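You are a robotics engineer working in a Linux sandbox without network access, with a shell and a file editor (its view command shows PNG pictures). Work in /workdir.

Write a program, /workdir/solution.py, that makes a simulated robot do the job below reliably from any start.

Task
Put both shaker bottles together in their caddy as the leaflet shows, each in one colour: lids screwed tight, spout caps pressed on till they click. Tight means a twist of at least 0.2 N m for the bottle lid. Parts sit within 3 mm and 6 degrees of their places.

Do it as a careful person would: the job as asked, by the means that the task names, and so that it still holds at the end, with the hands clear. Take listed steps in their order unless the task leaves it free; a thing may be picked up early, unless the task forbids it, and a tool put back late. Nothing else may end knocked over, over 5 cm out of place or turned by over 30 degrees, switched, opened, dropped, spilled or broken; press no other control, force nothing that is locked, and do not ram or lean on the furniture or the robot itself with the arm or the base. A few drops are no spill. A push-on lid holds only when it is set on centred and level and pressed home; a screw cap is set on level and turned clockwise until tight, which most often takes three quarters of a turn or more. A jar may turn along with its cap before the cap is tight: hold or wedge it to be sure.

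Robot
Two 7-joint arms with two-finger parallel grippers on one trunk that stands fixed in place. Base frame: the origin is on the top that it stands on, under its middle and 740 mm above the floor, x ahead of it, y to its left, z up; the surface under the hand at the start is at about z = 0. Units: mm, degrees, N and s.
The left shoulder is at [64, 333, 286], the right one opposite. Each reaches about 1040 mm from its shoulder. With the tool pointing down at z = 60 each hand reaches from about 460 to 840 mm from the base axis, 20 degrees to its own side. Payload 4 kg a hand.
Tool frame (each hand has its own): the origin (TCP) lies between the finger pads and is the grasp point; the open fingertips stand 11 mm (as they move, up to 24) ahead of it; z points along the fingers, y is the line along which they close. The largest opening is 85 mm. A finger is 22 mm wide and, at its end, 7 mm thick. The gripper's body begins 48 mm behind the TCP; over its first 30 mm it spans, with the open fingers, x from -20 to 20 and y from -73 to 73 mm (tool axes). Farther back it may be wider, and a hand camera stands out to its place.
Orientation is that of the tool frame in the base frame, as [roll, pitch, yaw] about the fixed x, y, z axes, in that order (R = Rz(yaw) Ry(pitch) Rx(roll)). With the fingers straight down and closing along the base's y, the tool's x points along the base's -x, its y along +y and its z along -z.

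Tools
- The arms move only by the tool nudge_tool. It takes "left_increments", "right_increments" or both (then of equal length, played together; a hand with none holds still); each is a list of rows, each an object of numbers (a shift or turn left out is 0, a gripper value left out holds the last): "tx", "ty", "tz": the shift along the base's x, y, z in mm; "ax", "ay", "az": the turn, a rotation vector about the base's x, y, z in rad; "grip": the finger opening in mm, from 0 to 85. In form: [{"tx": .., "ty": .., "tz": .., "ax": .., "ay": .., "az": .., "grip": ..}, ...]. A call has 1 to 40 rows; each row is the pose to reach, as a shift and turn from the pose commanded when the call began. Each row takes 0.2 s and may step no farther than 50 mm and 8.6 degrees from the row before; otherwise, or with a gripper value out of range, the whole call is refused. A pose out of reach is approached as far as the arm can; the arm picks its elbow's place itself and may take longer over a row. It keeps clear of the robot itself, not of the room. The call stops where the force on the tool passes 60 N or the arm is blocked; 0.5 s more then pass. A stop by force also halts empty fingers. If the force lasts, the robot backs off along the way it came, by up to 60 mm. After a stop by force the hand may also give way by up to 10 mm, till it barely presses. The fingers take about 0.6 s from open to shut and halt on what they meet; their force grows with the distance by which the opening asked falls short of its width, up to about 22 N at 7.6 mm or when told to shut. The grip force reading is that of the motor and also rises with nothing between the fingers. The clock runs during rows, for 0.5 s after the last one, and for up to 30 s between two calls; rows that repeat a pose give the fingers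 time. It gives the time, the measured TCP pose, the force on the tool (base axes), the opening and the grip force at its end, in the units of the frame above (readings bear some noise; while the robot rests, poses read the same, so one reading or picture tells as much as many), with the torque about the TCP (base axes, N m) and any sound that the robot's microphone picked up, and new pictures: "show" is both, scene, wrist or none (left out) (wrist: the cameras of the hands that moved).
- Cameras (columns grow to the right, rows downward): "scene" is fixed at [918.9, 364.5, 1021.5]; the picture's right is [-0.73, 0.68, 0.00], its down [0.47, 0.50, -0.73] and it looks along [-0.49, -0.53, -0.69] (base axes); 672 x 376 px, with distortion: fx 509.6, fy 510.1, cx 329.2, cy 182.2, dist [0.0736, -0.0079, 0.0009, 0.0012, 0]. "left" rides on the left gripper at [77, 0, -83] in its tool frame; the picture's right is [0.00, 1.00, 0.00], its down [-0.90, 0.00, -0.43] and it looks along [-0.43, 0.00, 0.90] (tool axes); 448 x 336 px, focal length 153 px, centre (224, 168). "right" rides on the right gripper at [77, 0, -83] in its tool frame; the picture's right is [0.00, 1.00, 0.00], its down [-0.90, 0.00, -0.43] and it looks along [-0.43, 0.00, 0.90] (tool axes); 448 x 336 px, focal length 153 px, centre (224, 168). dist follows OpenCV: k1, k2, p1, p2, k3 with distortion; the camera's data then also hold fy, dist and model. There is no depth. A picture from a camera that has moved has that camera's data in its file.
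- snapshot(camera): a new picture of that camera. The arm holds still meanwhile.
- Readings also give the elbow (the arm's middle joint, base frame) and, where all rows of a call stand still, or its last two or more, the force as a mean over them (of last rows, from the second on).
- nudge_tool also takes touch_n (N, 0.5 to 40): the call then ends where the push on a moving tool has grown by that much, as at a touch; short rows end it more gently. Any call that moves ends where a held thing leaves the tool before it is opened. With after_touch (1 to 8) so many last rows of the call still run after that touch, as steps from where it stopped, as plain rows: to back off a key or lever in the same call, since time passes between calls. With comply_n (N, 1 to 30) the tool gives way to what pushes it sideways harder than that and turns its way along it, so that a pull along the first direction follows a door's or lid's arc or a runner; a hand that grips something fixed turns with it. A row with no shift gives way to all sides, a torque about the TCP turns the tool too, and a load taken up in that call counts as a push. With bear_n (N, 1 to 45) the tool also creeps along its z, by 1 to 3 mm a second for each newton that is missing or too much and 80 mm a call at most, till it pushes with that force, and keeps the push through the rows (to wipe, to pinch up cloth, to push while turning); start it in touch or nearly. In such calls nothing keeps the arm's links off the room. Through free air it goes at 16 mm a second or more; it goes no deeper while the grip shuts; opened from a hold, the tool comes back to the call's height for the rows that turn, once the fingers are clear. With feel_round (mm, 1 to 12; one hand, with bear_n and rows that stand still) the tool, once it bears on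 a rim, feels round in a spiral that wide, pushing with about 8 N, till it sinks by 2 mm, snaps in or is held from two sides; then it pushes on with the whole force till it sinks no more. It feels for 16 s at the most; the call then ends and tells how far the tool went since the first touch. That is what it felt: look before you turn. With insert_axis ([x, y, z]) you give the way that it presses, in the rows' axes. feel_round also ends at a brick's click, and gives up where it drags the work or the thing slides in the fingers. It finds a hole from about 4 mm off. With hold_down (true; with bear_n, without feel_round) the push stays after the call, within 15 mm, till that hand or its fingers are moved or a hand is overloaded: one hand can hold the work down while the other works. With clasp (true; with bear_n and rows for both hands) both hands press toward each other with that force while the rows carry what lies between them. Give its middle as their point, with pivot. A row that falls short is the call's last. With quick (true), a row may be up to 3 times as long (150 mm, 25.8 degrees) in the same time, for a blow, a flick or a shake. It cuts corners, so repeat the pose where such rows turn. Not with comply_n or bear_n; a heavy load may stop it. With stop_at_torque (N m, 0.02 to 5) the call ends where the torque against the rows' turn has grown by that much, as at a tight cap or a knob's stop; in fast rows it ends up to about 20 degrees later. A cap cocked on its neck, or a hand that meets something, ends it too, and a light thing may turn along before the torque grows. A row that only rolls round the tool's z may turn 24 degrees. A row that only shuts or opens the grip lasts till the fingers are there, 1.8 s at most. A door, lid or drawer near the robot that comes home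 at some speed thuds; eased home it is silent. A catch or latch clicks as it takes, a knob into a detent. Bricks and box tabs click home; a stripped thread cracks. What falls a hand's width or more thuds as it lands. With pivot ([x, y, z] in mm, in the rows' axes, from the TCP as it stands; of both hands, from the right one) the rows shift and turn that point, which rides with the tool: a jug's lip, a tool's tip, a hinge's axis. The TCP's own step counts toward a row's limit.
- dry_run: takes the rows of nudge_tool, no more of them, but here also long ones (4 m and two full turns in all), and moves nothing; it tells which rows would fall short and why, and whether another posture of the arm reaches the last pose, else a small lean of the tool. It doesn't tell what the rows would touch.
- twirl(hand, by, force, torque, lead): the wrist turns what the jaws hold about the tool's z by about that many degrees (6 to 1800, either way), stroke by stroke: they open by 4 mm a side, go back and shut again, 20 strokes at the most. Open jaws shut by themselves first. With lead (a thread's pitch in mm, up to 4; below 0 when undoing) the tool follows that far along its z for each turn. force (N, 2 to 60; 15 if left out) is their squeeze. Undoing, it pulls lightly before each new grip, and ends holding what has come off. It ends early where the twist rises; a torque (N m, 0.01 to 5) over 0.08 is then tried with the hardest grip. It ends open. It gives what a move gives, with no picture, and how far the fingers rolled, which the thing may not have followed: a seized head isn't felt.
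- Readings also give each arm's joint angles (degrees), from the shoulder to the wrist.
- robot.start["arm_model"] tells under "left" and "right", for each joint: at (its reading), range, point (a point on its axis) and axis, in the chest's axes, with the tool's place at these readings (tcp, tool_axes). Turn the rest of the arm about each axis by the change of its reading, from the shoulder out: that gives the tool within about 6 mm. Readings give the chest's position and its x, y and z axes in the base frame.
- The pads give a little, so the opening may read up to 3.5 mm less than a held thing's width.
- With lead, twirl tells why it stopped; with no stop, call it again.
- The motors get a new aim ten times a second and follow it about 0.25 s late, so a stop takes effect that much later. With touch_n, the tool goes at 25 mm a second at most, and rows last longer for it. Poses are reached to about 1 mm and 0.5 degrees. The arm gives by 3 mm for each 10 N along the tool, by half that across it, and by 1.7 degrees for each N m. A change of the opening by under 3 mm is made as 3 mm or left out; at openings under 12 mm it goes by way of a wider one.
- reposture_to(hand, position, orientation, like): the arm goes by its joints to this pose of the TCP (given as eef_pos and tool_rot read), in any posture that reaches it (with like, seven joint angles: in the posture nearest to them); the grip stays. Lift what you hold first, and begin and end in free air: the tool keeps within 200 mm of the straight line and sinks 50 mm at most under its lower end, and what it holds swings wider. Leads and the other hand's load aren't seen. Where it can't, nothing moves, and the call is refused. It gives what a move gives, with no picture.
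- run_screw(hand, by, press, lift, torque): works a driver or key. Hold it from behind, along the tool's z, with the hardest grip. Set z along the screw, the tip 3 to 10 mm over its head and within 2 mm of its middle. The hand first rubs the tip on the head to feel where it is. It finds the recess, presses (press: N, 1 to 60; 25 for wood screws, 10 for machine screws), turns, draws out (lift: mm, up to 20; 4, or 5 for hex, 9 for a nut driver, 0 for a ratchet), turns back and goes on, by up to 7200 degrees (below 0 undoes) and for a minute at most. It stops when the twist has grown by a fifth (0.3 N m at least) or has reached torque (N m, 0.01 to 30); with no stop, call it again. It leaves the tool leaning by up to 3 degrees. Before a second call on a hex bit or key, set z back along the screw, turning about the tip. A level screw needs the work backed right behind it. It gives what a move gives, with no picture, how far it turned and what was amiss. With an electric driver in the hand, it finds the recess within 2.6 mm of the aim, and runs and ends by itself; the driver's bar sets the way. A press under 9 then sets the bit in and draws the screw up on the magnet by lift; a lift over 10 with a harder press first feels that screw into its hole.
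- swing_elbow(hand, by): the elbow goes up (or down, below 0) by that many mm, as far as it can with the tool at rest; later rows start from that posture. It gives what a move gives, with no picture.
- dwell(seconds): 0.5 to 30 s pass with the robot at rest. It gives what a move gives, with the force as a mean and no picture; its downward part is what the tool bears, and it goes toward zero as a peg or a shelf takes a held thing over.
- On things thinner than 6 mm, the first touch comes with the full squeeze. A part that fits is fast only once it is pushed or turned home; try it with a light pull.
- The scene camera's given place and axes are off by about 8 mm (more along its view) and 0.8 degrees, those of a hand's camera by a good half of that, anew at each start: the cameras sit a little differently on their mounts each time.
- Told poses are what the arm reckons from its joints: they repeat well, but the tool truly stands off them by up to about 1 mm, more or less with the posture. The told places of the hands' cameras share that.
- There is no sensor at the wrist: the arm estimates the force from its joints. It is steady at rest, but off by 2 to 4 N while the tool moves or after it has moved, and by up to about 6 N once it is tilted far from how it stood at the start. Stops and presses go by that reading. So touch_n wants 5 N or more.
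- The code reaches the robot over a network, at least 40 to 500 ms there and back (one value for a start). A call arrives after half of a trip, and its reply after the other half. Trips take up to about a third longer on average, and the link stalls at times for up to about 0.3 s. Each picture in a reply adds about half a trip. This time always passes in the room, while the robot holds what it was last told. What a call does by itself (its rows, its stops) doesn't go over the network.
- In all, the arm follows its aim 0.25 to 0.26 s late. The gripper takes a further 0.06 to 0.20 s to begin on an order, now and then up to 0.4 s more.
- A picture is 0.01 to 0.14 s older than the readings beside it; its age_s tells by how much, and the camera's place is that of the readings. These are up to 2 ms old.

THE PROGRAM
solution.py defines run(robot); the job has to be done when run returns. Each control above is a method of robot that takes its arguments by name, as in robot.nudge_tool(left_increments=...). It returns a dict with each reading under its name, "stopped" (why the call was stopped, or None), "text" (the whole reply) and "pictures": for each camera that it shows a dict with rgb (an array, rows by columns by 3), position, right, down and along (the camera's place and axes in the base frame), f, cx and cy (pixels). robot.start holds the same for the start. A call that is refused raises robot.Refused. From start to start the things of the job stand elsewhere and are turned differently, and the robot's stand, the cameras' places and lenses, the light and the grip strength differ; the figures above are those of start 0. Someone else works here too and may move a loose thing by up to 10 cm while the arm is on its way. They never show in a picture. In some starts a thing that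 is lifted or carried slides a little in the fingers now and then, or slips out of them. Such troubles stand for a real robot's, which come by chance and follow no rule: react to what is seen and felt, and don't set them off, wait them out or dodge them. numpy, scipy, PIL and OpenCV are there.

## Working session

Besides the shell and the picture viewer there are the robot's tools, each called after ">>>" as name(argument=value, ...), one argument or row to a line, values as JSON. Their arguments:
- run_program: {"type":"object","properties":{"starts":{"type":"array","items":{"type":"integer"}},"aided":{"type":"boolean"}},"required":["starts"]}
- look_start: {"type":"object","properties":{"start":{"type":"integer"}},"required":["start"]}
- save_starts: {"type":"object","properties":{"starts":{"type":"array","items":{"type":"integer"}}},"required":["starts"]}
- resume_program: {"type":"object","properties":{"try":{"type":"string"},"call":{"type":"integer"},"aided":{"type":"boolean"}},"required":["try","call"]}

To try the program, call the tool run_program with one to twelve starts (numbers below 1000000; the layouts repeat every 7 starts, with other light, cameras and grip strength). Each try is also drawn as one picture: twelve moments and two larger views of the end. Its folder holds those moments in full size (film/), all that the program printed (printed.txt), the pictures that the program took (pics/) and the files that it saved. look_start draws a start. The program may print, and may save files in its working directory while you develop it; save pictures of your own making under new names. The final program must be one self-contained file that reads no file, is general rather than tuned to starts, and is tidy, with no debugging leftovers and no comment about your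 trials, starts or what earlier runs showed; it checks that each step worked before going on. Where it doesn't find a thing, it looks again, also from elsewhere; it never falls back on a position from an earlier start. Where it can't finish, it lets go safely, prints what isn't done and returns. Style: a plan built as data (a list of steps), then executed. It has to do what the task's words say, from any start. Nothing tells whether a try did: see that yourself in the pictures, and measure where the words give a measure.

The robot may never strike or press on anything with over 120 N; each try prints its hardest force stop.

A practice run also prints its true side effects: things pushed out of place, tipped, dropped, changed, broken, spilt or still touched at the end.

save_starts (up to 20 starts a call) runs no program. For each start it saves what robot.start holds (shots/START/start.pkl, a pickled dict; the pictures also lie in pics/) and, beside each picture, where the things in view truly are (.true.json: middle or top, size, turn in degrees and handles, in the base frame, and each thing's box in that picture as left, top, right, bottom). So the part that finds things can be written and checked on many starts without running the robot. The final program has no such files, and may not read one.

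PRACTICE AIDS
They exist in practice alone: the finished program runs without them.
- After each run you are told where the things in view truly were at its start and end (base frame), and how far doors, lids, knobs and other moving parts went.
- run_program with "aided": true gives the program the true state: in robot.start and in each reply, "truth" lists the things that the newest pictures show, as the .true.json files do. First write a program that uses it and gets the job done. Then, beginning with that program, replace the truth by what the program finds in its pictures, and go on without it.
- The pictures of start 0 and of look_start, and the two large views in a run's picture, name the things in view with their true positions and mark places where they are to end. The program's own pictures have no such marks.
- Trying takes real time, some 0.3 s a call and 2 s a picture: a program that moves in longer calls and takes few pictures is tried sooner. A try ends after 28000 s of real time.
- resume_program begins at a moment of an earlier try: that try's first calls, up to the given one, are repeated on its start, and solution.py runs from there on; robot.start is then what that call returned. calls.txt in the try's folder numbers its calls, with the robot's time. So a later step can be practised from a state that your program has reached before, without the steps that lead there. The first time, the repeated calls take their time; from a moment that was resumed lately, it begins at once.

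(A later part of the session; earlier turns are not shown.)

```bash
cd /workdir; cat src/b_world.py src/c_sight.py
```

```text
# ---------------------------------------------------------------- the things

CADDY_HALF, CADDY_TOP, WELL_FLOOR = (95.0, 45.0), 34.0, 10.0
TRAY_FLOOR, TRAY_RIM = 4.0, 16.0
BOTTLE_RADIUS = {"yellow": 25.5, "teal": 29.0}
BOTTLE_HEIGHT = {"yellow": 96.0, "teal": 116.0}
WELL_OFFSET = {"yellow": 50.0, "teal": -50.0}
GRID_SINK, LID_SINK, LID_TRAVEL, CAP_SINK = 14.0, 6.0, 6.0, 8.0
TRAY_HALVES = ((95.0, 120.0), (95.0, 135.0))
RING = np.array([heading(angle) for angle in np.arange(0, 360, 7.5)])


def profile(kind, colour):
    """A part as convex sections, each a list of (radius, height above the foot)."""
    r, h = BOTTLE_RADIUS[colour], BOTTLE_HEIGHT[colour]
    return {
        "bottle": [[(r, 0), (r, h - 16), (r - 3, h - 13)], [(r - 3, h - 13), (r - 3, h)]],
        "ball": [[(14 * np.sin(a), 14 - 14 * np.cos(a)) for a in np.linspace(0, np.pi, 17)]],
        "grid": [[(r - 6, 0), (r - 6, 4)], [(5.5, 4), (5.5, 25)]],
        "lid": [[(r + 1, 0), (r + 1, 16), (11, 22)], [(11, 22), (11, 35)]],
        "cap": [[(15, 0), (15, 14), (13, 16)]],
    }[kind]


def lathe(section):
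    return np.vstack([radius * RING + height * UP for radius, height in section])


def slab(half, top, corner=0.0):
    """The corners of a box that stands on the table, rounded as seen from above."""
    rim = np.sign(RING + 1e-6)[:, :2] * (np.array(half) - corner) + corner * RING[:, :2]
    return np.vstack([np.c_[rim, np.full(len(rim), height)] for height in (0, top)])


class Thing:
    """A rigid thing: convex pieces and flat hollows in its own axes, and where it stands."""
    colour, hollows, height = None, (), 0.0

    def __init__(self, foot=None, yaw=0.0):
        self.foot, self.frame = foot, turn(UP, yaw)

    def placed(self, points):
        return points @ self.frame.T + self.foot

    @property
    def axis(self):
        return self.frame[:, 2]

    @property
    def yaw(self):
        return bearing(self.frame[:, 0])

    @property
    def top(self):
        return self.foot + self.height * self.axis

    @property
    def middle(self):
        return self.foot + self.height / 2 * self.axis


class Part(Thing):
    def __init__(self, kind, colour):
        super().__init__()
        self.kind, self.colour, self.fitted = kind, colour, False
        self.sections = [np.array(section, float) for section in profile(kind, colour)]
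        self.pieces = [lathe(section) for section in self.sections]
        self.radius, self.height = np.vstack(self.sections).max(axis=0)
        self.width = 2 * (self.sections[-1][0, 0] if kind == "grid" else self.radius)

    def __str__(self):
        return f"ball for the {self.colour} bottle" if self.kind == "ball" else f"{self.colour} {self.kind}"

    @property
    def upright(self):
        return self.axis[2] > 0.97

    def blocks(self):
        if self.upright:
            return [block(self.foot, self.foot[2] + top, radius)
                    for radius, top in (section.max(axis=0) for section in self.sections)]
        lean = np.linalg.norm(self.axis[:2])
        top = max(self.foot[2], self.top[2]) + self.radius * lean
        if lean < 0.7:
            return [block(self.middle, top, self.radius)]
        return [block(self.middle, top, 0, (self.height / 2, self.radius), bearing(self.axis))]


class Caddy(Thing):
    kind, half, height = "caddy", CADDY_HALF, CADDY_TOP
    pieces = [slab(CADDY_HALF, CADDY_TOP)]
    hollows = [lathe([(radius + 1, CADDY_TOP)]) + WELL_OFFSET[colour] * heading(0) for colour, radius in BOTTLE_RADIUS.items()]

    def well(self, colour):
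        return self.placed(np.array([WELL_OFFSET[colour], 0, WELL_FLOOR]))

    def blocks(self):
        return [block(self.foot, self.height, 0, self.half, self.yaw)]


class Tray(Thing):
    kind, height = "tray", TRAY_RIM

    def __init__(self, foot, yaw, half):
        super().__init__(foot, yaw)
        self.half, self.pieces = np.array(half), [slab(half, TRAY_RIM, 18)]

    def holds(self, place, margin=0.0):
        return (abs((place - self.foot) @ self.frame)[:2] < self.half - margin).all()

    def blocks(self):
        (length, width), (along, across, _) = self.half - 3, self.frame.T
        return [block(self.foot + sign * offset, TRAY_RIM, 3, half, self.yaw) for sign in (-1, 1)
                for offset, half in ((length * along, (0, width)), (width * across, (length, 0)))]


def rectangle(middle, half, yaw):
    return np.array([middle[:2] + (a * half[0] * heading(yaw) + b * half[1] * heading(yaw + 90))[:2]
                     for a, b in ((1, 1), (-1, 1), (-1, -1), (1, -1))])


class World:
    """What is known of the table top, and how near the arms come to it."""

    def __init__(self, arms):
        self.parts = {(kind, colour): Part(kind, colour)
                      for kind in ("bottle", "ball", "grid", "lid", "cap") for colour in BOTTLE_RADIUS}
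        self.caddy, self.trays = None, []
        self.columns = {side: block(arm.shoulder, arm.shoulder[2] + 45, 56) for side, arm in arms.items()}
        self.mast = [block((10, 0), 115, 65), block((-20, 0), 900, 35)]

    def things(self):
        """All things whose place is known."""
        return [thing for thing in (self.caddy, *self.trays, *self.parts.values()) if thing and thing.foot is not None]

    def floor(self, place):
        return TRAY_FLOOR if any(tray.holds(place) for tray in self.trays) else 0.0

    def room(self, without=()):
        """A function that gives the least distance from spheres to anything but these parts."""
        blocks = [*self.mast, *self.columns.values()]
        floors = [block((0, 0), 0, 0, (3000, 3000))] + [block(t.middle, TRAY_FLOOR, 0, t.half, t.yaw) for t in self.trays]
        corners = [rectangle(thing.middle, getattr(thing, "half", (70, 70)), thing.yaw) for thing in self.things()]
        blocks += [item for thing in self.things() if thing not in without for item in thing.blocks()]
        blocks, floors = np.array(blocks), np.array(floors)
        edges = ConvexHull(np.vstack(corners)).equations if corners else np.array([[0, 0, 1e3]])

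        def distance(spheres):
            # Beyond the work area other things may stand, such as the leaflet: keep above a slope there.
            beyond = (spheres[:, :2] @ edges[:, :2].T + edges[:, 2]).max(axis=1)
            slope = np.maximum(spheres[:, 2] - 270, (spheres[:, 2] - 2 * (beyond - 60)) / np.sqrt(5))
            floor = clearance(spheres, floors) + 3
            return min(clearance(spheres, blocks), floor, (slope - spheres[:, 3]).min())
        return distance


# ---------------------------------------------------------------- fitting outlines to pictures

def sample(image, pixels):
    pixels = np.asarray(pixels, np.float32)
    grid = pixels.reshape(len(pixels), -1, 2)
    values = cv2.remap(image, grid, None, cv2.INTER_LINEAR, borderMode=cv2.BORDER_REPLICATE)
    return values.reshape(pixels.shape[:-1] + image.shape[2:])


def ramp(values, low, high):
    return np.clip((values - low) / (high - low), 0, 1)


class View:
    """A picture of a hand's camera; error is that camera's offset and turn from its told pose."""

    def __init__(self, picture, error, spheres):
        self.picture, self.error = picture, error
        self.axes = np.c_[picture["right"], picture["down"], picture["along"]]
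        self.centre, self.focal = np.array([picture["cx"], picture["cy"]]) - CENTRE_SHIFT, picture["f"]
        self.rgb = cv2.GaussianBlur(picture["rgb"].astype(np.float32), (0, 0), 0.6)
        red, green, blue = np.log(self.rgb + 12).transpose(2, 0, 1)
        # Wood, shadows and the colour of the light all lie along one warm-to-cool line; the parts lie off it.
        vivid = ramp(green - blue - 1.6 * (red - green), 0.12, 0.5)
        self.tones = {"yellow": vivid * ramp(red - green, -0.1, 0.0), "teal": vivid * ramp(red - blue, 0.35, 0.15),
                      "dark": -green, "cool": blue - red}
        self.robot = np.zeros(red.shape, np.uint8)
        local = (spheres[:, :3] - self.eye) @ self.axes
        for (x, y, depth), radius in zip(local, spheres[:, 3]):
            if depth > radius + 10:
                shell = np.array([x, y, depth]) + radius * RING[::4] @ frame_of(unit(np.array([x, y, depth]))).T
                self.fill(self.robot, self.centre + self.focal * shell[:, :2] / shell[:, 2:].clip(5))

    @property
    def eye(self):
        return self.picture["position"] + self.axes @ self.error[:3]

    def project(self, points, error=None):
        error = self.error if error is None else error
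        local = ((points - self.picture["position"]) @ self.axes - error[:3]) @ turn(error[3:6], 1)
        return self.centre + self.focal * (1 + error[6] / 100) * local[..., :2] / local[..., 2:].clip(5)

    def on_level(self, pixel, height):
        """The point at this height that the pixel shows."""
        ray = self.axes @ turn(self.error[3:6], 1) @ np.r_[(pixel - self.centre) / self.focal, 1]
        return self.eye + ray * (height - self.eye[2]) / min(ray[2], -1e-3)

    @staticmethod
    def fill(mask, pixels):
        corners = cv2.convexHull((8 * pixels.clip(-2000, 2000)).astype(np.int32))
        cv2.fillConvexPoly(mask, corners, 1, shift=3)

    def silhouette(self, things):
        mask = np.zeros_like(self.robot)
        for thing in things:
            for piece in thing.pieces:
                self.fill(mask, self.project(thing.placed(piece)))
        return mask

    def inside(self, pixels, margin=3):
        return ((pixels > margin) & (pixels < np.array(self.robot.shape[::-1]) - 1 - margin)).all(axis=-1)

    def outline(self, thing, cover):
        """Points on the thing's visible outline, in its own axes, and the outward normals in the picture."""
        points, normals, own = [], [], self.silhouette([thing])
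        for index, piece in enumerate([*thing.pieces, *thing.hollows]):
            pixels = self.project(thing.placed(piece))
            loop = cv2.convexHull(pixels.astype(np.float32), returnPoints=False).ravel()
            sides = pixels[np.roll(loop, -1)] - pixels[loop]
            lengths = np.linalg.norm(sides, axis=1) + 1e-9
            run = np.r_[0, np.cumsum(lengths)]
            marks = np.linspace(0, run[-1], int(min(run[-1] / 1.5, 120)) + 1, endpoint=False)
            side = np.searchsorted(run, marks, "right") - 1
            share = ((marks - run[side]) / lengths[side])[:, None]
            point = (1 - share) * piece[loop[side]] + share * piece[np.roll(loop, -1)[side]]
            normal = sides[side, ::-1] * [1, -1] / lengths[side, None]
            beside = self.project(thing.placed(point)) + 2 * normal
            free = self.inside(beside) & (sample(cover | own * (index < len(thing.pieces)), beside) == 0)
            points.append(point[free])
            normals.append(normal[free])
        return np.vstack(points), np.vstack(normals)

    def edges(self, thing, cover, reach):
        """Look for the thing's outline within reach pixels of where it is thought to be."""
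        points, normals = self.outline(thing, cover)
        if len(points) < 8:
            return None
        pixels, steps = self.project(thing.placed(points)), np.arange(-2 * reach - 4, 2 * reach + 5) / 2
        across = pixels[:, None] + steps[:, None] * normals[:, None]
        colours = sample(self.rgb, across)
        change = np.linalg.norm(colours[:, 2:] - colours[:, :-2], axis=2)
        if thing.kind == "ball":
            strength = ramp(change / (colours[:, 1:-1].mean(axis=2) + 20), 0.05, 0.25)
        else:
            tone = sample(self.tones[thing.colour or "dark"], across)
            strength = ramp(tone[:, :-2] - tone[:, 2:], 0.03, 0.3 if thing.colour else 0.15)
        steps, rows = steps[1:-1], np.arange(len(points))
        shifts = np.mgrid[-reach:reach + 0.1:0.5, -reach:reach + 0.1:0.5].reshape(2, -1)
        shifts = shifts[:, np.hypot(*shifts) <= reach]
        support = cv2.blur(strength, (3, 1))[rows[:, None], np.rint(2 * (normals @ shifts - steps[0])).astype(int)]
        expected = normals @ shifts[:, np.argmax(support.mean(axis=0) - 0.002 * np.hypot(*shifts))]
        likely = cv2.blur(strength, (3, 1)) * np.sqrt(change) * np.exp(-(steps - expected[:, None]) ** 2 / 4.5)
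        peaks = (change[:, 1:-1] >= change[:, :-2]) & (change[:, 1:-1] > change[:, 2:])
        best = np.argmax(likely[:, 1:-1] * peaks, axis=1) + 1
        before, at, after = (change[rows, best + offset] for offset in (-1, 0, 1))
        found = steps[best] + 0.25 * (after - before) / np.maximum(2 * at - before - after, 1e-3)
        good = peaks[rows, best - 1] & (likely[rows, best] > 0.5)
        return Edges(self, thing, points[good], normals[good], (pixels + found[:, None] * normals)[good], len(points))


@dataclass
class Edges:
    """Outline points of a thing, and where one picture shows them."""
    view: View
    thing: Thing
    points: np.ndarray
    normals: np.ndarray
    pixels: np.ndarray
    sought: int

    def misses(self, pose=None, error=None):
        foot, frame = pose or (self.thing.foot, self.thing.frame)
        return ((self.view.project(self.points @ frame.T + foot, error) - self.pixels) * self.normals).sum(axis=1)

    @property
    def quality(self):
        """The share of the outline that the picture shows where it should be."""
        return np.exp(-(self.misses() / 1.2) ** 2).sum() / self.sought


def moved(thing, change):
    """The thing's pose after a shift and a turn about its middle."""
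    spin = turn(change[3:], 1)
    return thing.middle + change[:3] + spin @ (thing.foot - thing.middle), spin @ thing.frame


def softened(misses):
    """Residuals in which stray edges count for little."""
    return np.sign(misses) * np.sqrt(np.log1p((misses / 0.5) ** 2))


def fit(view, thing, cover, freedom, reach=6):
    """Move the thing onto its outline; freedom holds the likely changes of its pose, one a row."""
    total = np.zeros(len(freedom))
    for span in (reach, 2, 1):
        edges = view.edges(thing, cover, span)
        if edges is None or len(edges.points) < 6:
            return None
        step = least_squares(lambda x: np.r_[softened(edges.misses(moved(thing, x @ freedom))), 2 * (total + x)],
                             np.zeros(len(freedom)), max_nfev=12).x
        total += step
        thing.foot, thing.frame = moved(thing, step @ freedom)
    return edges
```

```bash
cd /workdir; cat src/c_stub.py src/d_motion.py src/dev.py
```

```text
class Eyes:
    def __init__(self, cell):
        self.cell = cell
    def shot(self, side, tag=''):
        r = self.cell.robot.snapshot(camera=side)
        record(self.cell, side, r, tag)
        return r
    def absorb(self, r, side, only=None):
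        w = self.cell.world; P = r['pictures'][side]
        balls = []
        for t in r['truth']:
            n = t['name']
            if 'size' not in t: continue
            c = np.array(t['centre'], float)
            if n == 'bottle caddy': w.caddy = Caddy(c*[1,1,0], t['yaw']); continue
            if 'tray' in n:
                if not any(np.linalg.norm(x.middle-c) < 60 for x in w.trays): w.trays.append(Tray(c*[1,1,0], np.array(t['size'][:2])/2, t['yaw']))
                continue
            kind = {'shaker bottle': 'bottle', 'mixing ball': 'ball', 'strainer grid': 'grid', 'bottle lid': 'lid', 'spout cap': 'cap'}.get(n)
            if not kind: continue
            if kind in ('ball', 'cap'):
                ps = [w.parts[kind, k] for k in ('yellow', 'teal')]
                known = [p for p in ps if p.foot is not None and np.linalg.norm(p.middle-c) < 55]
                if known: p = min(known, key=lambda p: np.linalg.norm(p.middle-c))
                elif all(p.foot is not None for p in ps): continue
                elif kind == 'ball': p = ps[ps[0].foot is not None]
                else:
                    d = c-P['position']; u, v = np.array([d@P['right'], d@P['down']])/(d@P['along'])*P['f']+[224, 168]
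                    if not (0 < u < 447 and 0 < v < 335): continue
                    px = P['rgb'][int(v), int(u)].astype(int)
                    if abs(px[0]-px[2]) < 50: continue
                    p = ps[int(px[0] < px[2])]
            else:
                p = w.parts[kind, 'teal' if t['size'][0] in (58, 46, 60) else 'yellow']
            if any(h.load and h.load[0] is p for h in self.cell.hands): continue
            if t['tilt'] > 15 and kind != 'ball': note('TIPPED', p, t)
            p.foot = np.r_[c[:2], c[2]-p.height/2 if t['tilt'] > 1 else t['foot_top_z'][0]]
    def look(self, hand, thing):
        r = self.shot(hand.side, str(thing)[:20]); self.absorb(r, hand.side)
        if hand.load:
            p, f, a = hand.load; at = hand.place+hand.axes@(f+a*p.height/2)
            ts = [t for t in r['truth'] if 'size' in t and abs(t['size'][2]-p.height) < 1]
            t = min(ts, key=lambda t: np.linalg.norm(t['centre']-at))
            d = np.array(t['centre'])-at
            note('INHAND', p, (hand.axes.T@d).round(1), 'world', d.round(1), 'tilt', t['tilt'] if p.kind != 'ball' else '')
            if np.linalg.norm(d) > 25: raise Trouble('lost')
            if np.linalg.norm(d) > 1.5: hand.load = p, f+hand.axes.T@d*[1,0,1], a
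        elif getattr(thing, 'fitted', 0): note('SEATED', thing, thing.foot)
    def spy(self, hand):
        r = self.shot(hand.side, 'spy')
        note('SPY', [(t['name'][-6:], t['size'][0], t['centre'], t['yaw'], t['tilt']) for t in r['truth'] if t['name'] in ('bottle lid', 'shaker bottle', 'spout cap') and np.linalg.norm((t['centre']-hand.place)[:2]) < 30])
    def survey(self):
        cell = self.cell
        for side in ('scene', 'left', 'right'): record(cell, side, dict(cell.robot.start), 'start')
        for hand in cell.hands:
            hand.rise(max(340-hand.place[2], 1))
        left, right = cell.hands
        left.park()
        for yaw in (-65, 0, 65):
            right.travel(right.arm.inverse(np.r_[right.arm.shoulder[:2], 330] + 350*heading(yaw), attitude(yaw)))
            self.absorb(self.shot('right', 'survey'), 'right')
        note({str(p): p.foot for p in cell.world.parts.values()})
        for hand in (left, right):
            cell.use(hand)
            spots = [t.middle for t in cell.world.trays]+[cell.world.caddy.middle]
            room = hand.room(85)
            for spot in spots:
                out = hand.arm.outward(spot)
                for roll, z in ((-60, 170), (60, 170), (0, 170)):
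                    axes = attitude(out+roll)
                    g = hand.arm.inverse(np.r_[spot[:2], z]-25*heading(out+roll), axes)
                    if g.slack() > 3 and room(g) > 15:
                        hand.travel(g); self.absorb(self.shot(hand.side, 'close'), hand.side)


# ---------------------------------------------------------------- moving

def between(start, end, step):
    """Postures on the straight way of the joints, the last one included."""
    count = int(abs(end.joints - start.joints).max() / step) + 1
    return [start.arm.forward(joints) for joints in np.linspace(start.joints, end.joints, count + 1)[1:-1]] + [end]


def route(here, goal, room, detours=150):
    """Postures that lead clear to the goal: straight up, across by the joints, straight down."""
    def lifts(posture):
        found, least = [], min(room(posture) - 2, 4)
        for lift in range(0, 300, 25):
            raised = posture.shifted(lift * UP) if lift else posture
            distance = room(raised)
            if lift and (raised.slack() < min(0, posture.slack()) or distance < least):
                break
            if distance > 5:
                found.append((lift ** 2 + 3000 * max(15 - distance, 0), raised, min(distance - 2, 14)))
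        return found

    def clear(start, end, need):
        count = int(abs(end.joints - start.joints).max() / 3) + 2
        steps = np.linspace(start.joints, end.joints, count + 1)[1:-1]
        return all(room(here.arm.forward(joints)) > need for first in (2, 0, 3, 1) for joints in steps[first::4])

    ends = sorted(product(lifts(here), lifts(goal)), key=lambda pair: pair[0][0] + pair[1][0])
    for (_, start, first), (_, end, last) in ends:
        if clear(start, end, min(first, last)):
            return [start, end]
    chance = np.random.default_rng(0)
    for _ in range(detours if ends else 0):
        (_, start, first), (_, end, last) = ends[chance.integers(len(ends))]
        share = chance.uniform(0.2, 0.8, 7)
        via = here.arm.forward(share * start.joints + (1 - share) * end.joints + chance.normal(0, 15, 7))
        if via.slack() > 0 and via.place[2] < 550 and room(via) > 20 and clear(start, via, first) and clear(via, end, last):
            return [start, via, end]
    return None


class Hand:
    """One arm and its gripper: readings, straight moves and planned ways."""

    def __init__(self, cell, side):
        self.cell, self.side, self.arm = cell, side, cell.arms[side]
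        self.load, self.parked = None, False

    def reading(self, name):
        return np.array(self.cell.state[f"{self.side}_{name}"], float)

    @property
    def place(self):
        return self.reading("eef_pos")

    @property
    def axes(self):
        return Rotation.from_euler("xyz", self.reading("tool_rot"), degrees=True).as_matrix()

    @property
    def opening(self):
        return float(self.reading("gripper_width"))

    @property
    def posture(self):
        return replace(self.arm.forward(self.reading("joint angles")), place=self.place, axes=self.axes)

    def play(self, poses, grip=None, **options):
        """Play poses as rows; returns why the motion stopped early, or None."""
        self.parked = False
        for first in range(0, len(poses), 40):
            rows = []
            for place, axes in poses[first:first + 40]:
                row = dict(zip(("tx", "ty", "tz", "ax", "ay", "az"),
                               np.r_[place - self.place, rotvec(axes @ self.axes.T)].tolist()))
                rows.append(row if grip is None else dict(row, grip=float(grip)))
            stopped = self.cell.call("nudge_tool", **{f"{self.side}_increments": rows}, **options)
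            if stopped:
                return stopped
        return None

    def line(self, *goals, step=25.0, swing=6.0):
        """Poses from here through the goals, each a place and tool axes."""
        poses = [(self.place, self.axes)]
        for place, axes in goals:
            start, frame = poses[-1]
            spin = rotvec(axes @ frame.T)
            count = max(np.linalg.norm(place - start) / step, np.degrees(np.linalg.norm(spin)) / swing)
            for share in np.linspace(0, 1, int(count) + 2)[1:]:
                poses.append((start + share * (place - start), cv2.Rodrigues(share * spin)[0] @ frame))
        return poses[1:]

    def move(self, place, axes=None, step=25.0, grip=None, within=4.0):
        """Go straight through free air and make sure of having arrived."""
        axes = self.axes if axes is None else axes
        for _ in range(3):
            poses = self.line((place, axes), step=step)
            stopped = self.play(poses + poses[-1:], grip)
            if stopped:
                raise Trouble(f"the {self.side} arm was stopped: {stopped}")
            if np.linalg.norm(self.place - place) < within:
                return
        if np.linalg.norm(self.place - place) > 4:
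            raise Trouble(f"the {self.side} arm falls short")

    def feel(self, shift, force=7.0, step=3.0):
        """Go slowly by this shift until something is touched; returns the way that is left."""
        goal, axes = self.place + shift, self.axes
        for _ in range(4):
            before = self.place
            stopped = self.play(self.line((goal, axes), step=step), touch_n=force)
            if not stopped or "left the tool" in stopped or (self.place - before) @ unit(shift) < 1:
                break
        return (goal - self.place) @ unit(shift)

    def grip(self, opening):
        self.play([(self.place, self.axes)] * 2, float(np.clip(opening, 0, 85)))
        return self.opening

    def rise(self, by, step=20.0):
        self.move(self.place + by * UP, step=step)

    def spheres(self, posture, opening):
        """The hand and the rims of what it carries."""
        spheres = [posture.hand(opening)]
        if self.load:
            part, foot, axis = self.load
            ring = np.array([heading(angle) for angle in range(0, 360, 45)]) @ frame_of(axis).T
            for radius, height in ((part.radius, 0), (part.radius, part.height / 2)):
                points = (foot + height * axis + radius * ring) @ posture.axes.T + posture.place
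                spheres.append(np.c_[points, np.full(8, 2.0)])
        return np.vstack(spheres)

    def room(self, opening, other=None, without=()):
        """A function that gives a posture's least distance to the things and the other arm."""
        things = self.cell.world.room([*without, *(self.load or ())[:1]])
        other = other or self.cell.other(self).posture
        others = other.hand(70), other.links()

        def distance(posture):
            hand, links = self.spheres(posture, opening), posture.links()
            return min(things(np.vstack([hand, links[:7]])), apart((hand, links), others))
        return distance

    def travel(self, goal):
        """Go to a posture along a clear way."""
        self.follow(route(self.posture, goal, self.room(self.opening)))
        self.move(goal.place, goal.axes)

    def follow(self, stops):
        if stops is None:
            raise Trouble(f"no clear way for the {self.side} arm")
        if np.linalg.norm(stops[0].place - self.place) > 1:
            self.move(stops[0].place, step=20)
        for start, end in zip(stops, stops[1:]):
            change = abs(end.joints - start.joints)
            if self.load or change.max() < 20:
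                goals = [(item.place, item.axes) for item in between(start, end, 4)]
                stopped = self.play(self.line(*goals, step=30, swing=8))
            else:
                hops = between(start, end, 55 * change.max() / max(change[:4].max(), 1))
                stopped = next(filter(None, map(self.reposture, hops)), None)
            if stopped:
                raise Trouble(f"the {self.side} arm was stopped: {stopped}")

    def reposture(self, goal):
        self.parked = False
        orientation = Rotation.from_matrix(goal.axes).as_euler("xyz", degrees=True)
        try:
            return self.cell.call("reposture_to", hand=self.side, position=goal.place.tolist(),
                                  orientation=orientation.tolist(), like=goal.joints.tolist())
        except self.cell.robot.Refused:
            return self.play(self.line((goal.place, goal.axes)))

    def park(self):
        if not self.parked:
            self.travel(self.cell.rest(self))
            self.parked = True


class Cell:
    """The robot with its latest readings, and what it knows of the table."""

    def __init__(self, robot):
        self.robot, self.state, self.heard = robot, robot.start, ""
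        self.arms = {side: Arm(robot.start, side) for side in SIDES}
        self.world = World(self.arms)
        self.hands = [Hand(self, side) for side in SIDES]

    def call(self, name, **arguments):
        self.state = getattr(self.robot, name)(**arguments)
        self.heard += str(self.state.get("heard") or "")
        return self.state["stopped"]

    def other(self, hand):
        return self.hands[hand is self.hands[0]]

    def rest(self, hand):
        """A high posture out of the way: to the arm's own side if the work stands before it."""
        arm, caddy = hand.arm, self.world.caddy
        aside = caddy and np.linalg.norm((caddy.middle - arm.shoulder)[:2]) < 450
        yaw = -85 * arm.sign if aside else 0
        return arm.inverse(np.r_[arm.shoulder[:2], 340] + 380 * heading(yaw), attitude(yaw))

    def use(self, hand):
        self.other(hand).park()
        return hand


import pickle, time
np.set_printoptions(precision=1, suppress=True, linewidth=200)
_log = open('log.txt', 'w'); _shots = []; _t0 = time.time()
def note(*a): print('%6.1f' % _cell[0].state['t'] if _cell else '', '#%d' % _n[0], *a, file=_log, flush=True)
_cell = []; _n = [0]
def record(cell, side, r, tag=''):
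    _n[0] += tag != 'start'
    hands = {h.side: dict(place=h.place, axes=h.axes, opening=h.opening, joints=h.reading('joint angles'), load=h.load and (h.load[0].kind, h.load[0].colour, h.load[1], h.load[2])) for h in cell.hands}
    P = dict(r['pictures'][side]); P['rgb'] = cv2.imencode('.png', P['rgb'])[1]
    _shots.append(dict(side=side, tag=tag, picture=P, truth=r.get('truth'), hands=hands, t=cell.state['t'], call=_n[0]))
def dump():
    pickle.dump(_shots, open('shots.pkl', 'wb')); note('real time', round(time.time()-_t0), 'cpu', round(time.process_time()))
_call = Cell.call
def _logged(self, name, **k):
    _cell[:] = [self]
    s = _call(self, name, **k); _n[0] += 1
    side = k.get('hand') or ('left' if 'left_increments' in k else 'right'); L = self.state
    opts = {a: b for a, b in k.items() if a in ('touch_n', 'bear_n', 'stop_at_torque', 'feel_round')}
    extra = [l for l in L['text'].split('\n') if l and not l.startswith(('left_', 'right_', 'left joints', 'right joints', 'chest', 't:', 'stopped in'))]
    note('   .', name[:3], side[0], len(k.get(side+'_increments', [])), L[side+'_eef_pos'], np.round(yaw_and_tilt(Rotation.from_euler('xyz', L[side+'_tool_rot'], degrees=True).as_matrix())), 'F', L[side+'_contact_force'], 'w', L[side+'_gripper_width'], 'q', np.round(L[side+'_joint angles']).astype(int), opts or '', (s or '')[:110], str(extra)[:200] if extra else '')
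    return s
Cell.call = _logged

import io, zlib, base64
RESUME = None
def checkpoint(cell, index, *what):
    note('STEP', index, *what)
    class P(pickle.Pickler):
        def persistent_id(self, o):
            if o is cell.robot: return 'robot'
            if o is cell.state: return 'state'
            if isinstance(o, type) and globals().get(o.__name__) is o and o.__module__ == __name__: return o.__name__
    f = io.BytesIO(); P(f).dump((cell, index, _n[0])); open('step%02d.bin' % index, 'wb').write(f.getvalue())
def begin(robot):
    if RESUME is None: return Cell(robot), -1
    class U(pickle.Unpickler):
        def persistent_load(self, n): return robot if n == 'robot' else robot.start if n == 'state' else globals()[n]
    cell, index, _n[0] = U(io.BytesIO(zlib.decompress(base64.b64decode(RESUME)))).load()
    return cell, index
```

```bash
cd /workdir; cat src/e_skills.py
```

```text
# ---------------------------------------------------------------- picking and placing

TILTS = (0, 8, -8, 15, -15, 22, -22, 30)
YAWS = range(-180, 180, 15)
ENTRY_DEPTH = {"bottle": CADDY_TOP - WELL_FLOOR, "ball": 3.0, "grid": GRID_SINK, "lid": LID_SINK, "cap": CAP_SINK}
VIEW_HEIGHT, HOLD_RISE = 65.0, 80.0


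def support(world, part):
    """The thing that the part goes into or onto."""
    if part.kind == "bottle":
        return world.caddy
    return world.parts["lid" if part.kind == "cap" else "bottle", part.colour]


def seat(world, part):
    """Where the part's foot belongs when the hand lets it go."""
    if part.kind == "bottle":
        return world.caddy.well(part.colour)
    return support(world, part).top - ENTRY_DEPTH[part.kind] * UP


def grasp_place(part, foot, axes):
    """Where the TCP goes to hold an upright part with its foot here."""
    above, inset = {"bottle": (part.height - 44, 20), "ball": (6, 6), "grid": (12, 6)}.get(part.kind, (2.5, 6))
    ahead = axes[:, 2]
    tips = foot + (above + 11 * np.linalg.norm(ahead[:2])) * UP + inset * ahead * [1, 1, 0]
    return tips - reach_of_tips(part.width) * ahead


def stances(hand, place_for, tilt, openings, rise, without):
    """The usable ways to stand at a spot with this tilt: (cost, roll, posture, opening)."""
    found, rest = [], hand.cell.rest(hand.cell.other(hand))
    rooms = [hand.room(opening, rest, without) for opening in openings]
    for yaw in YAWS:
        axes = attitude(yaw, tilt)
        low = hand.arm.inverse(place_for(axes), axes)
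        if low.slack() < 2 or (high := low.shifted(rise * UP)).slack() < 2:
            continue
        roll, slack = wrap(yaw - hand.arm.outward(low.place)), min(low.slack(), high.slack())
        column = low, replace(low, place=low.place + 20 * UP)
        for opening, room in zip(openings, rooms):
            near, far = min(map(room, column)), room(high)
            if near > 1 and far > 8:
                cost = abs(roll) / 12 + max(8 - slack, 0) + 2 * max(5 - near, 0) + max(15 - far, 0)
                found.append((cost + (openings[0] - opening) / 2, roll, low, opening))
    return found


def choose_grasp(cell, part, goal):
    """The hand, its postures at the part and at the goal, and the opening to come with."""
    best = (np.inf,)
    stack = [other for other in cell.world.parts.values() if other.colour == part.colour and other.fitted]
    openings = (min(part.width + 22, 85), part.width + 10)
    for tilt, hand in product(TILTS, cell.hands):
        if abs(tilt) >= best[0]:
            break
        puts = stances(hand, lambda axes: grasp_place(part, goal, axes), tilt, (part.width + 10,),
                       ENTRY_DEPTH[part.kind] + VIEW_HEIGHT, [part, *stack])
        picks = puts and stances(hand, lambda axes: grasp_place(part, part.foot, axes), tilt, openings, 110, [part])
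        for pick, put in product(picks, puts):
            cost = abs(tilt) + pick[0] + put[0] + abs(pick[1] - put[1]) / 6
            if cost < best[0]:
                best = cost, hand, pick[2], put[2], pick[3]
    if len(best) == 1:
        raise Trouble(f"no way to take the {part}")
    return best[1:]


def fetch(cell, part, goal):
    """Take the part; returns the hand and the yaw that it is to be set down with."""
    for _ in range(5):
        hand, pick, put, opening = choose_grasp(cell, part, goal)
        cell.use(hand).grip(opening)
        planned = part.foot.copy()
        tips = pick.place[2] - reach_of_tips(opening) - 11 * abs(pick.axes[2, 0])
        clear = part.top[2] + 8 - tips
        hand.travel(pick.shifted((clear + 55) * UP))
        cell.eyes.look(hand, part)
        if np.linalg.norm(part.foot - planned) > 8:
            continue
        aim = part.foot.copy()
        hand.move(grasp_place(part, aim, pick.axes) + clear * UP, pick.axes, step=12)
        cell.eyes.look(hand, part)
        if np.linalg.norm(part.foot - aim) > 4:
            continue
        place = grasp_place(part, part.foot, pick.axes)
        hand.move(place + clear * UP, pick.axes, within=0.8)
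        short = hand.feel(place - hand.place, force=6)
        if short > 2 or abs(hand.grip(0) - part.width + 1) > 3.5:
            hand.grip(opening)
            hand.rise(clear + 20)
            raise Trouble(f"the fingers did not get hold of the {part}")
        offset = hand.axes.T @ (part.foot - hand.place)
        hand.load = part, offset * [1, 0, 1], unit(hand.axes.T @ part.axis * [1, 0, 1])
        return hand, yaw_and_tilt(put.axes)[0]
    raise Trouble(f"the {part} does not stay where it was seen")


def holding_pose(hand, foot, yaw):
    """The tool pose that puts the held part upright with its foot here."""
    _, offset, axis = hand.load
    axes = attitude(yaw, np.degrees(np.arctan2(-axis[0], -axis[2])))
    return foot - axes @ offset, axes


def lower(cell, hand, part, yaw):
    """Lower the held part onto its seat, trying round about if it lands on the rim."""
    depth = ENTRY_DEPTH[part.kind]
    tries = [np.zeros(3)] + [size * heading(angle + 30 * size) for size in (1.3, 2.6) for angle in range(0, 360, 60)]
    for offset in tries:
        place, axes = holding_pose(hand, seat(cell.world, part) + offset, yaw)
        hand.move(place + (depth + 5) * UP, axes, step=15, within=0.6)
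        if part.kind == "ball":
            hand.feel(place - hand.place)
            return
        short = hand.feel(place - 4 * UP - hand.place) - 4
        note("lower", part, offset, "short", round(short, 1))
        if short < {"bottle": 8, "grid": 5, "lid": 3.5, "cap": 9.5}[part.kind]:
            return
        hand.rise(5)
    raise Trouble(f"the {part} does not go into its place")


def install(cell, part):
    """Fetch a part and set it into its place."""
    world = cell.world
    hand, yaw = fetch(cell, part, seat(world, part))
    view = seat(world, part) + (ENTRY_DEPTH[part.kind] + VIEW_HEIGHT) * UP
    hand.travel(hand.arm.inverse(*holding_pose(hand, view, yaw)))
    cell.eyes.look(hand, support(world, part))
    lower(cell, hand, part, yaw)
    hand.grip(part.width + (6 if part.kind in ("ball", "grid") else 12))
    hand.load = None
    part.foot, part.axis, part.fitted = seat(world, part), UP.copy(), True
    if part.kind == "ball":
        part.foot[2] = WELL_FLOOR + 5
    hand.rise(45 + (part.kind == "bottle") * 40)
    hand.grip(70)
    cell.eyes.look(hand, part)


# ---------------------------------------------------------------- screwing and pressing

def turning_ways(hand, lid, room):
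    """The ways to swing the seated lid to and fro: (distance, merit, spheres, yaw, tilt, posture above)."""
    opening, foot = lid.width + 12, lid.foot - LID_TRAVEL * UP
    for tilt in (0, 8, -8, 15, -15, 22, -22, 29, -29):
        ring = []
        for yaw in range(0, 360, 10):
            low = hand.arm.inverse(grasp_place(lid, foot, attitude(yaw, tilt)), attitude(yaw, tilt))
            ring.append((low, room(low.hand(opening)) if low.slack() > 2 else 0))
        for index in range(36):
            sweep, distances = zip(*[ring[(index + step) % 36] for step in range(-2, 3)])
            if min(distances) < 4 or np.ptp([posture.joints[6] for posture in sweep]) > 150:
                continue
            above = sweep[-1].shifted(60 * UP)
            slack = min(posture.slack() for posture in (*sweep, above))
            if slack > 2:
                body = [np.vstack(spheres) for spheres in zip(*[(item.hand(opening), item.links()) for item in sweep[::2]])]
                stretch = max(50 - min(posture.joints[3] for posture in sweep), 0)
                yield min(distances), min(slack, 9) / 3 - abs(tilt) / 5 - stretch / 3, body, 10 * index, tilt, above


def holding_ways(hand, bottle, room):
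    """The ways to hold the bottle from the side: (distance, merit, spheres, posture)."""
    stack = np.array([block(bottle.foot, bottle.top[2] + 16, bottle.radius + 1)])
    for yaw, tilt, drop, swivel in product(range(0, 360, 10), (-85, -78, -70, 58), (48, 40), range(-60, 61, 30)):
        axes = attitude(yaw, tilt)
        posture = hand.arm.inverse(bottle.top - drop * UP - 8 * axes[:, 2], axes, swivel)
        if posture.slack() < 4 or (above := posture.shifted(HOLD_RISE * UP)).slack() < 4:
            continue
        distance = min(room(np.vstack([item.hand(bottle.width + 22), item.links()[:9]])) for item in (posture, above))
        if distance > 4 and clearance(posture.hand(bottle.width + 22), stack) > 4:
            merit = min(posture.slack(), above.slack(), 15) / 3 - abs(swivel) / 30
            yield distance, merit, (posture.hand(bottle.width), posture.links()), posture


def choose_screwing(cell, bottle, lid):
    """The hand that holds the bottle, its posture, and the other hand's yaw and tilt."""
    room = cell.world.room([part for part in cell.world.parts.values() if part.colour == bottle.colour and part.fitted])
    pairs = []
    for holder in cell.hands:
        turns = list(turning_ways(cell.other(holder), lid, room))
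        for hold, turning in product(holding_ways(holder, bottle, room) if turns else (), turns):
            near = np.array([hold[0], turning[0], apart(hold[2], turning[2]), (gap(hold[2][1], turning[2][1]) - 30) / 2])
            if near.min() > 4:
                pairs.append((hold[1] + turning[1] - (120 / near).sum(), holder, hold[3], *turning[3:], near))
    for _, holder, hold, yaw, tilt, above, near in sorted(pairs, key=lambda pair: -pair[0])[:40]:
        turner = cell.other(holder)
        if (route(cell.rest(turner), above, turner.room(lid.width + 12, hold), 40) and
                route(cell.rest(holder), hold.shifted(HOLD_RISE * UP), holder.room(bottle.width + 22, cell.rest(turner)), 40)):
            note("near", near, len(pairs))
            return holder, hold, yaw, tilt, above
    raise Trouble(f"no room for two hands at the {bottle}")


def screw(cell, lid):
    """Hold the bottle with one hand and turn the lid with the other until it is tight."""
    bottle, half = cell.world.parts["bottle", lid.colour], 20
    holder, hold, yaw, tilt, above = choose_screwing(cell, bottle, lid)
    note("screw", holder.side, yaw_and_tilt(hold.axes), hold.swivel, hold.place, "turner", yaw, tilt, half)
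    turner, planned, opening = cell.other(holder), bottle.foot.copy(), lid.width + 12
    cell.use(holder).grip(bottle.width + 22)
    holder.travel(hold.shifted(HOLD_RISE * UP))
    cell.eyes.look(holder, lid)
    holder.move(hold.place + (bottle.foot - planned) + HOLD_RISE * UP, hold.axes, step=12, within=0.8)
    if holder.feel(-HOLD_RISE * UP, force=8, step=5) > 3 or abs(holder.grip(0) - bottle.width + 1) > 4:
        raise Trouble(f"the {bottle} is not held")
    first = attitude(yaw + half, tilt)
    turner.grip(opening)
    turner.travel(above)
    cell.eyes.look(turner, lid)
    turner.move(grasp_place(lid, lid.foot, first) + 25 * UP, first, step=12, within=0.7)
    if turner.feel(-25 * UP) > 2:
        raise Trouble(f"the fingers do not get round the {lid}")
    turned, stops = 0.0, 0
    while turned < 800 and stops < 2:
        foot = np.r_[lid.foot[:2], bottle.top[2] - LID_SINK - min(turned / 90, LID_TRAVEL)]
        sweep = [(grasp_place(lid, foot, axes), axes)
                 for axes in (attitude(angle, tilt) for angle in np.arange(yaw + half, yaw - half - 1, -5))]
        turner.move(*sweep[0], within=0.8)
        turner.grip(0)
        before = turner.reading("wrist_torque")[2], holder.reading("wrist_torque")[2]
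        stopped = turner.play(sweep[1:], stop_at_torque=0.35)
        done = wrap(yaw + half - yaw_and_tilt(turner.axes)[0])
        turned += done
        stops = stops + 1 if stopped else 0
        note("stroke", round(done), round(turned), before, turner.reading("wrist_torque"), holder.reading("wrist_torque"), turner.reading("contact_force"), stopped and stopped[:70])
        cell.eyes.spy(turner)
        turner.grip(opening)
        turner.play(turner.line(*sweep[:max(round(done / 5), 1)][::-1], swing=8))
    lid.foot = foot
    turner.rise(25)
    turner.move(above.place, above.axes)
    cell.eyes.look(turner, lid)
    holder.grip(bottle.width + 22)
    turner.park()
    holder.rise(HOLD_RISE, step=12)
    cell.eyes.look(holder, lid)


def press(cell, cap):
    """Press the cap home with the closed fingertips."""
    best = (np.inf,)

    def place_for(axes):
        edge = 9 * axes[:, 0] * -np.sign(round(axes[2, 0], 2))
        return cap.top - reach_of_tips(0) * axes[:, 2] - edge

    for hand, tilt in product(cell.hands, TILTS):
        for cost, _, posture, _ in stances(hand, place_for, tilt, (0,), 50, [cap]):
            cost += abs(tilt) + (np.linalg.norm(hand.place - posture.place) > 120) * 8
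            best = min(best, (cost, hand, posture), key=lambda item: item[0])
    _, hand, posture = best
    cell.use(hand).travel(posture.shifted(50 * UP))
    hand.grip(0)
    cell.eyes.look(hand, cap)
    hand.move(place_for(posture.axes) + 8 * UP, posture.axes, step=10, within=0.7)
    hand.feel(-20 * UP)
    for force in (15, 25, 35, 45):
        cell.heard = ""
        hand.play([(hand.place, hand.axes)] * 8, bear_n=force)
        note("press", force, hand.place, hand.reading("contact_force"), cell.heard)
    hand.rise(50)
    hand.grip(70)
    cell.eyes.look(hand, cap)


# ---------------------------------------------------------------- the job

PLAN = [(skill, kind, colour)
        for kind, skills in (("bottle", [install]), ("ball", [install]), ("grid", [install]),
                             ("lid", [install, screw]), ("cap", [install, press]))
        for colour in ("yellow", "teal") for skill in skills]


def run(robot):
    cell, first = begin(robot)
    try:
        if first < 0: cell.eyes.survey()
        for index, (skill, kind, colour) in enumerate(PLAN):
            if index < first: continue
            checkpoint(cell, index, skill.__name__, kind, colour)
            skill(cell, cell.world.parts[kind, colour])
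        for hand in cell.hands:
            hand.park()
    except Trouble as trouble:
        note("FAILED", trouble); print("FAILED", skill.__name__, kind, colour, trouble)
        cell.eyes.shot("scene")
    finally:
        dump()
```

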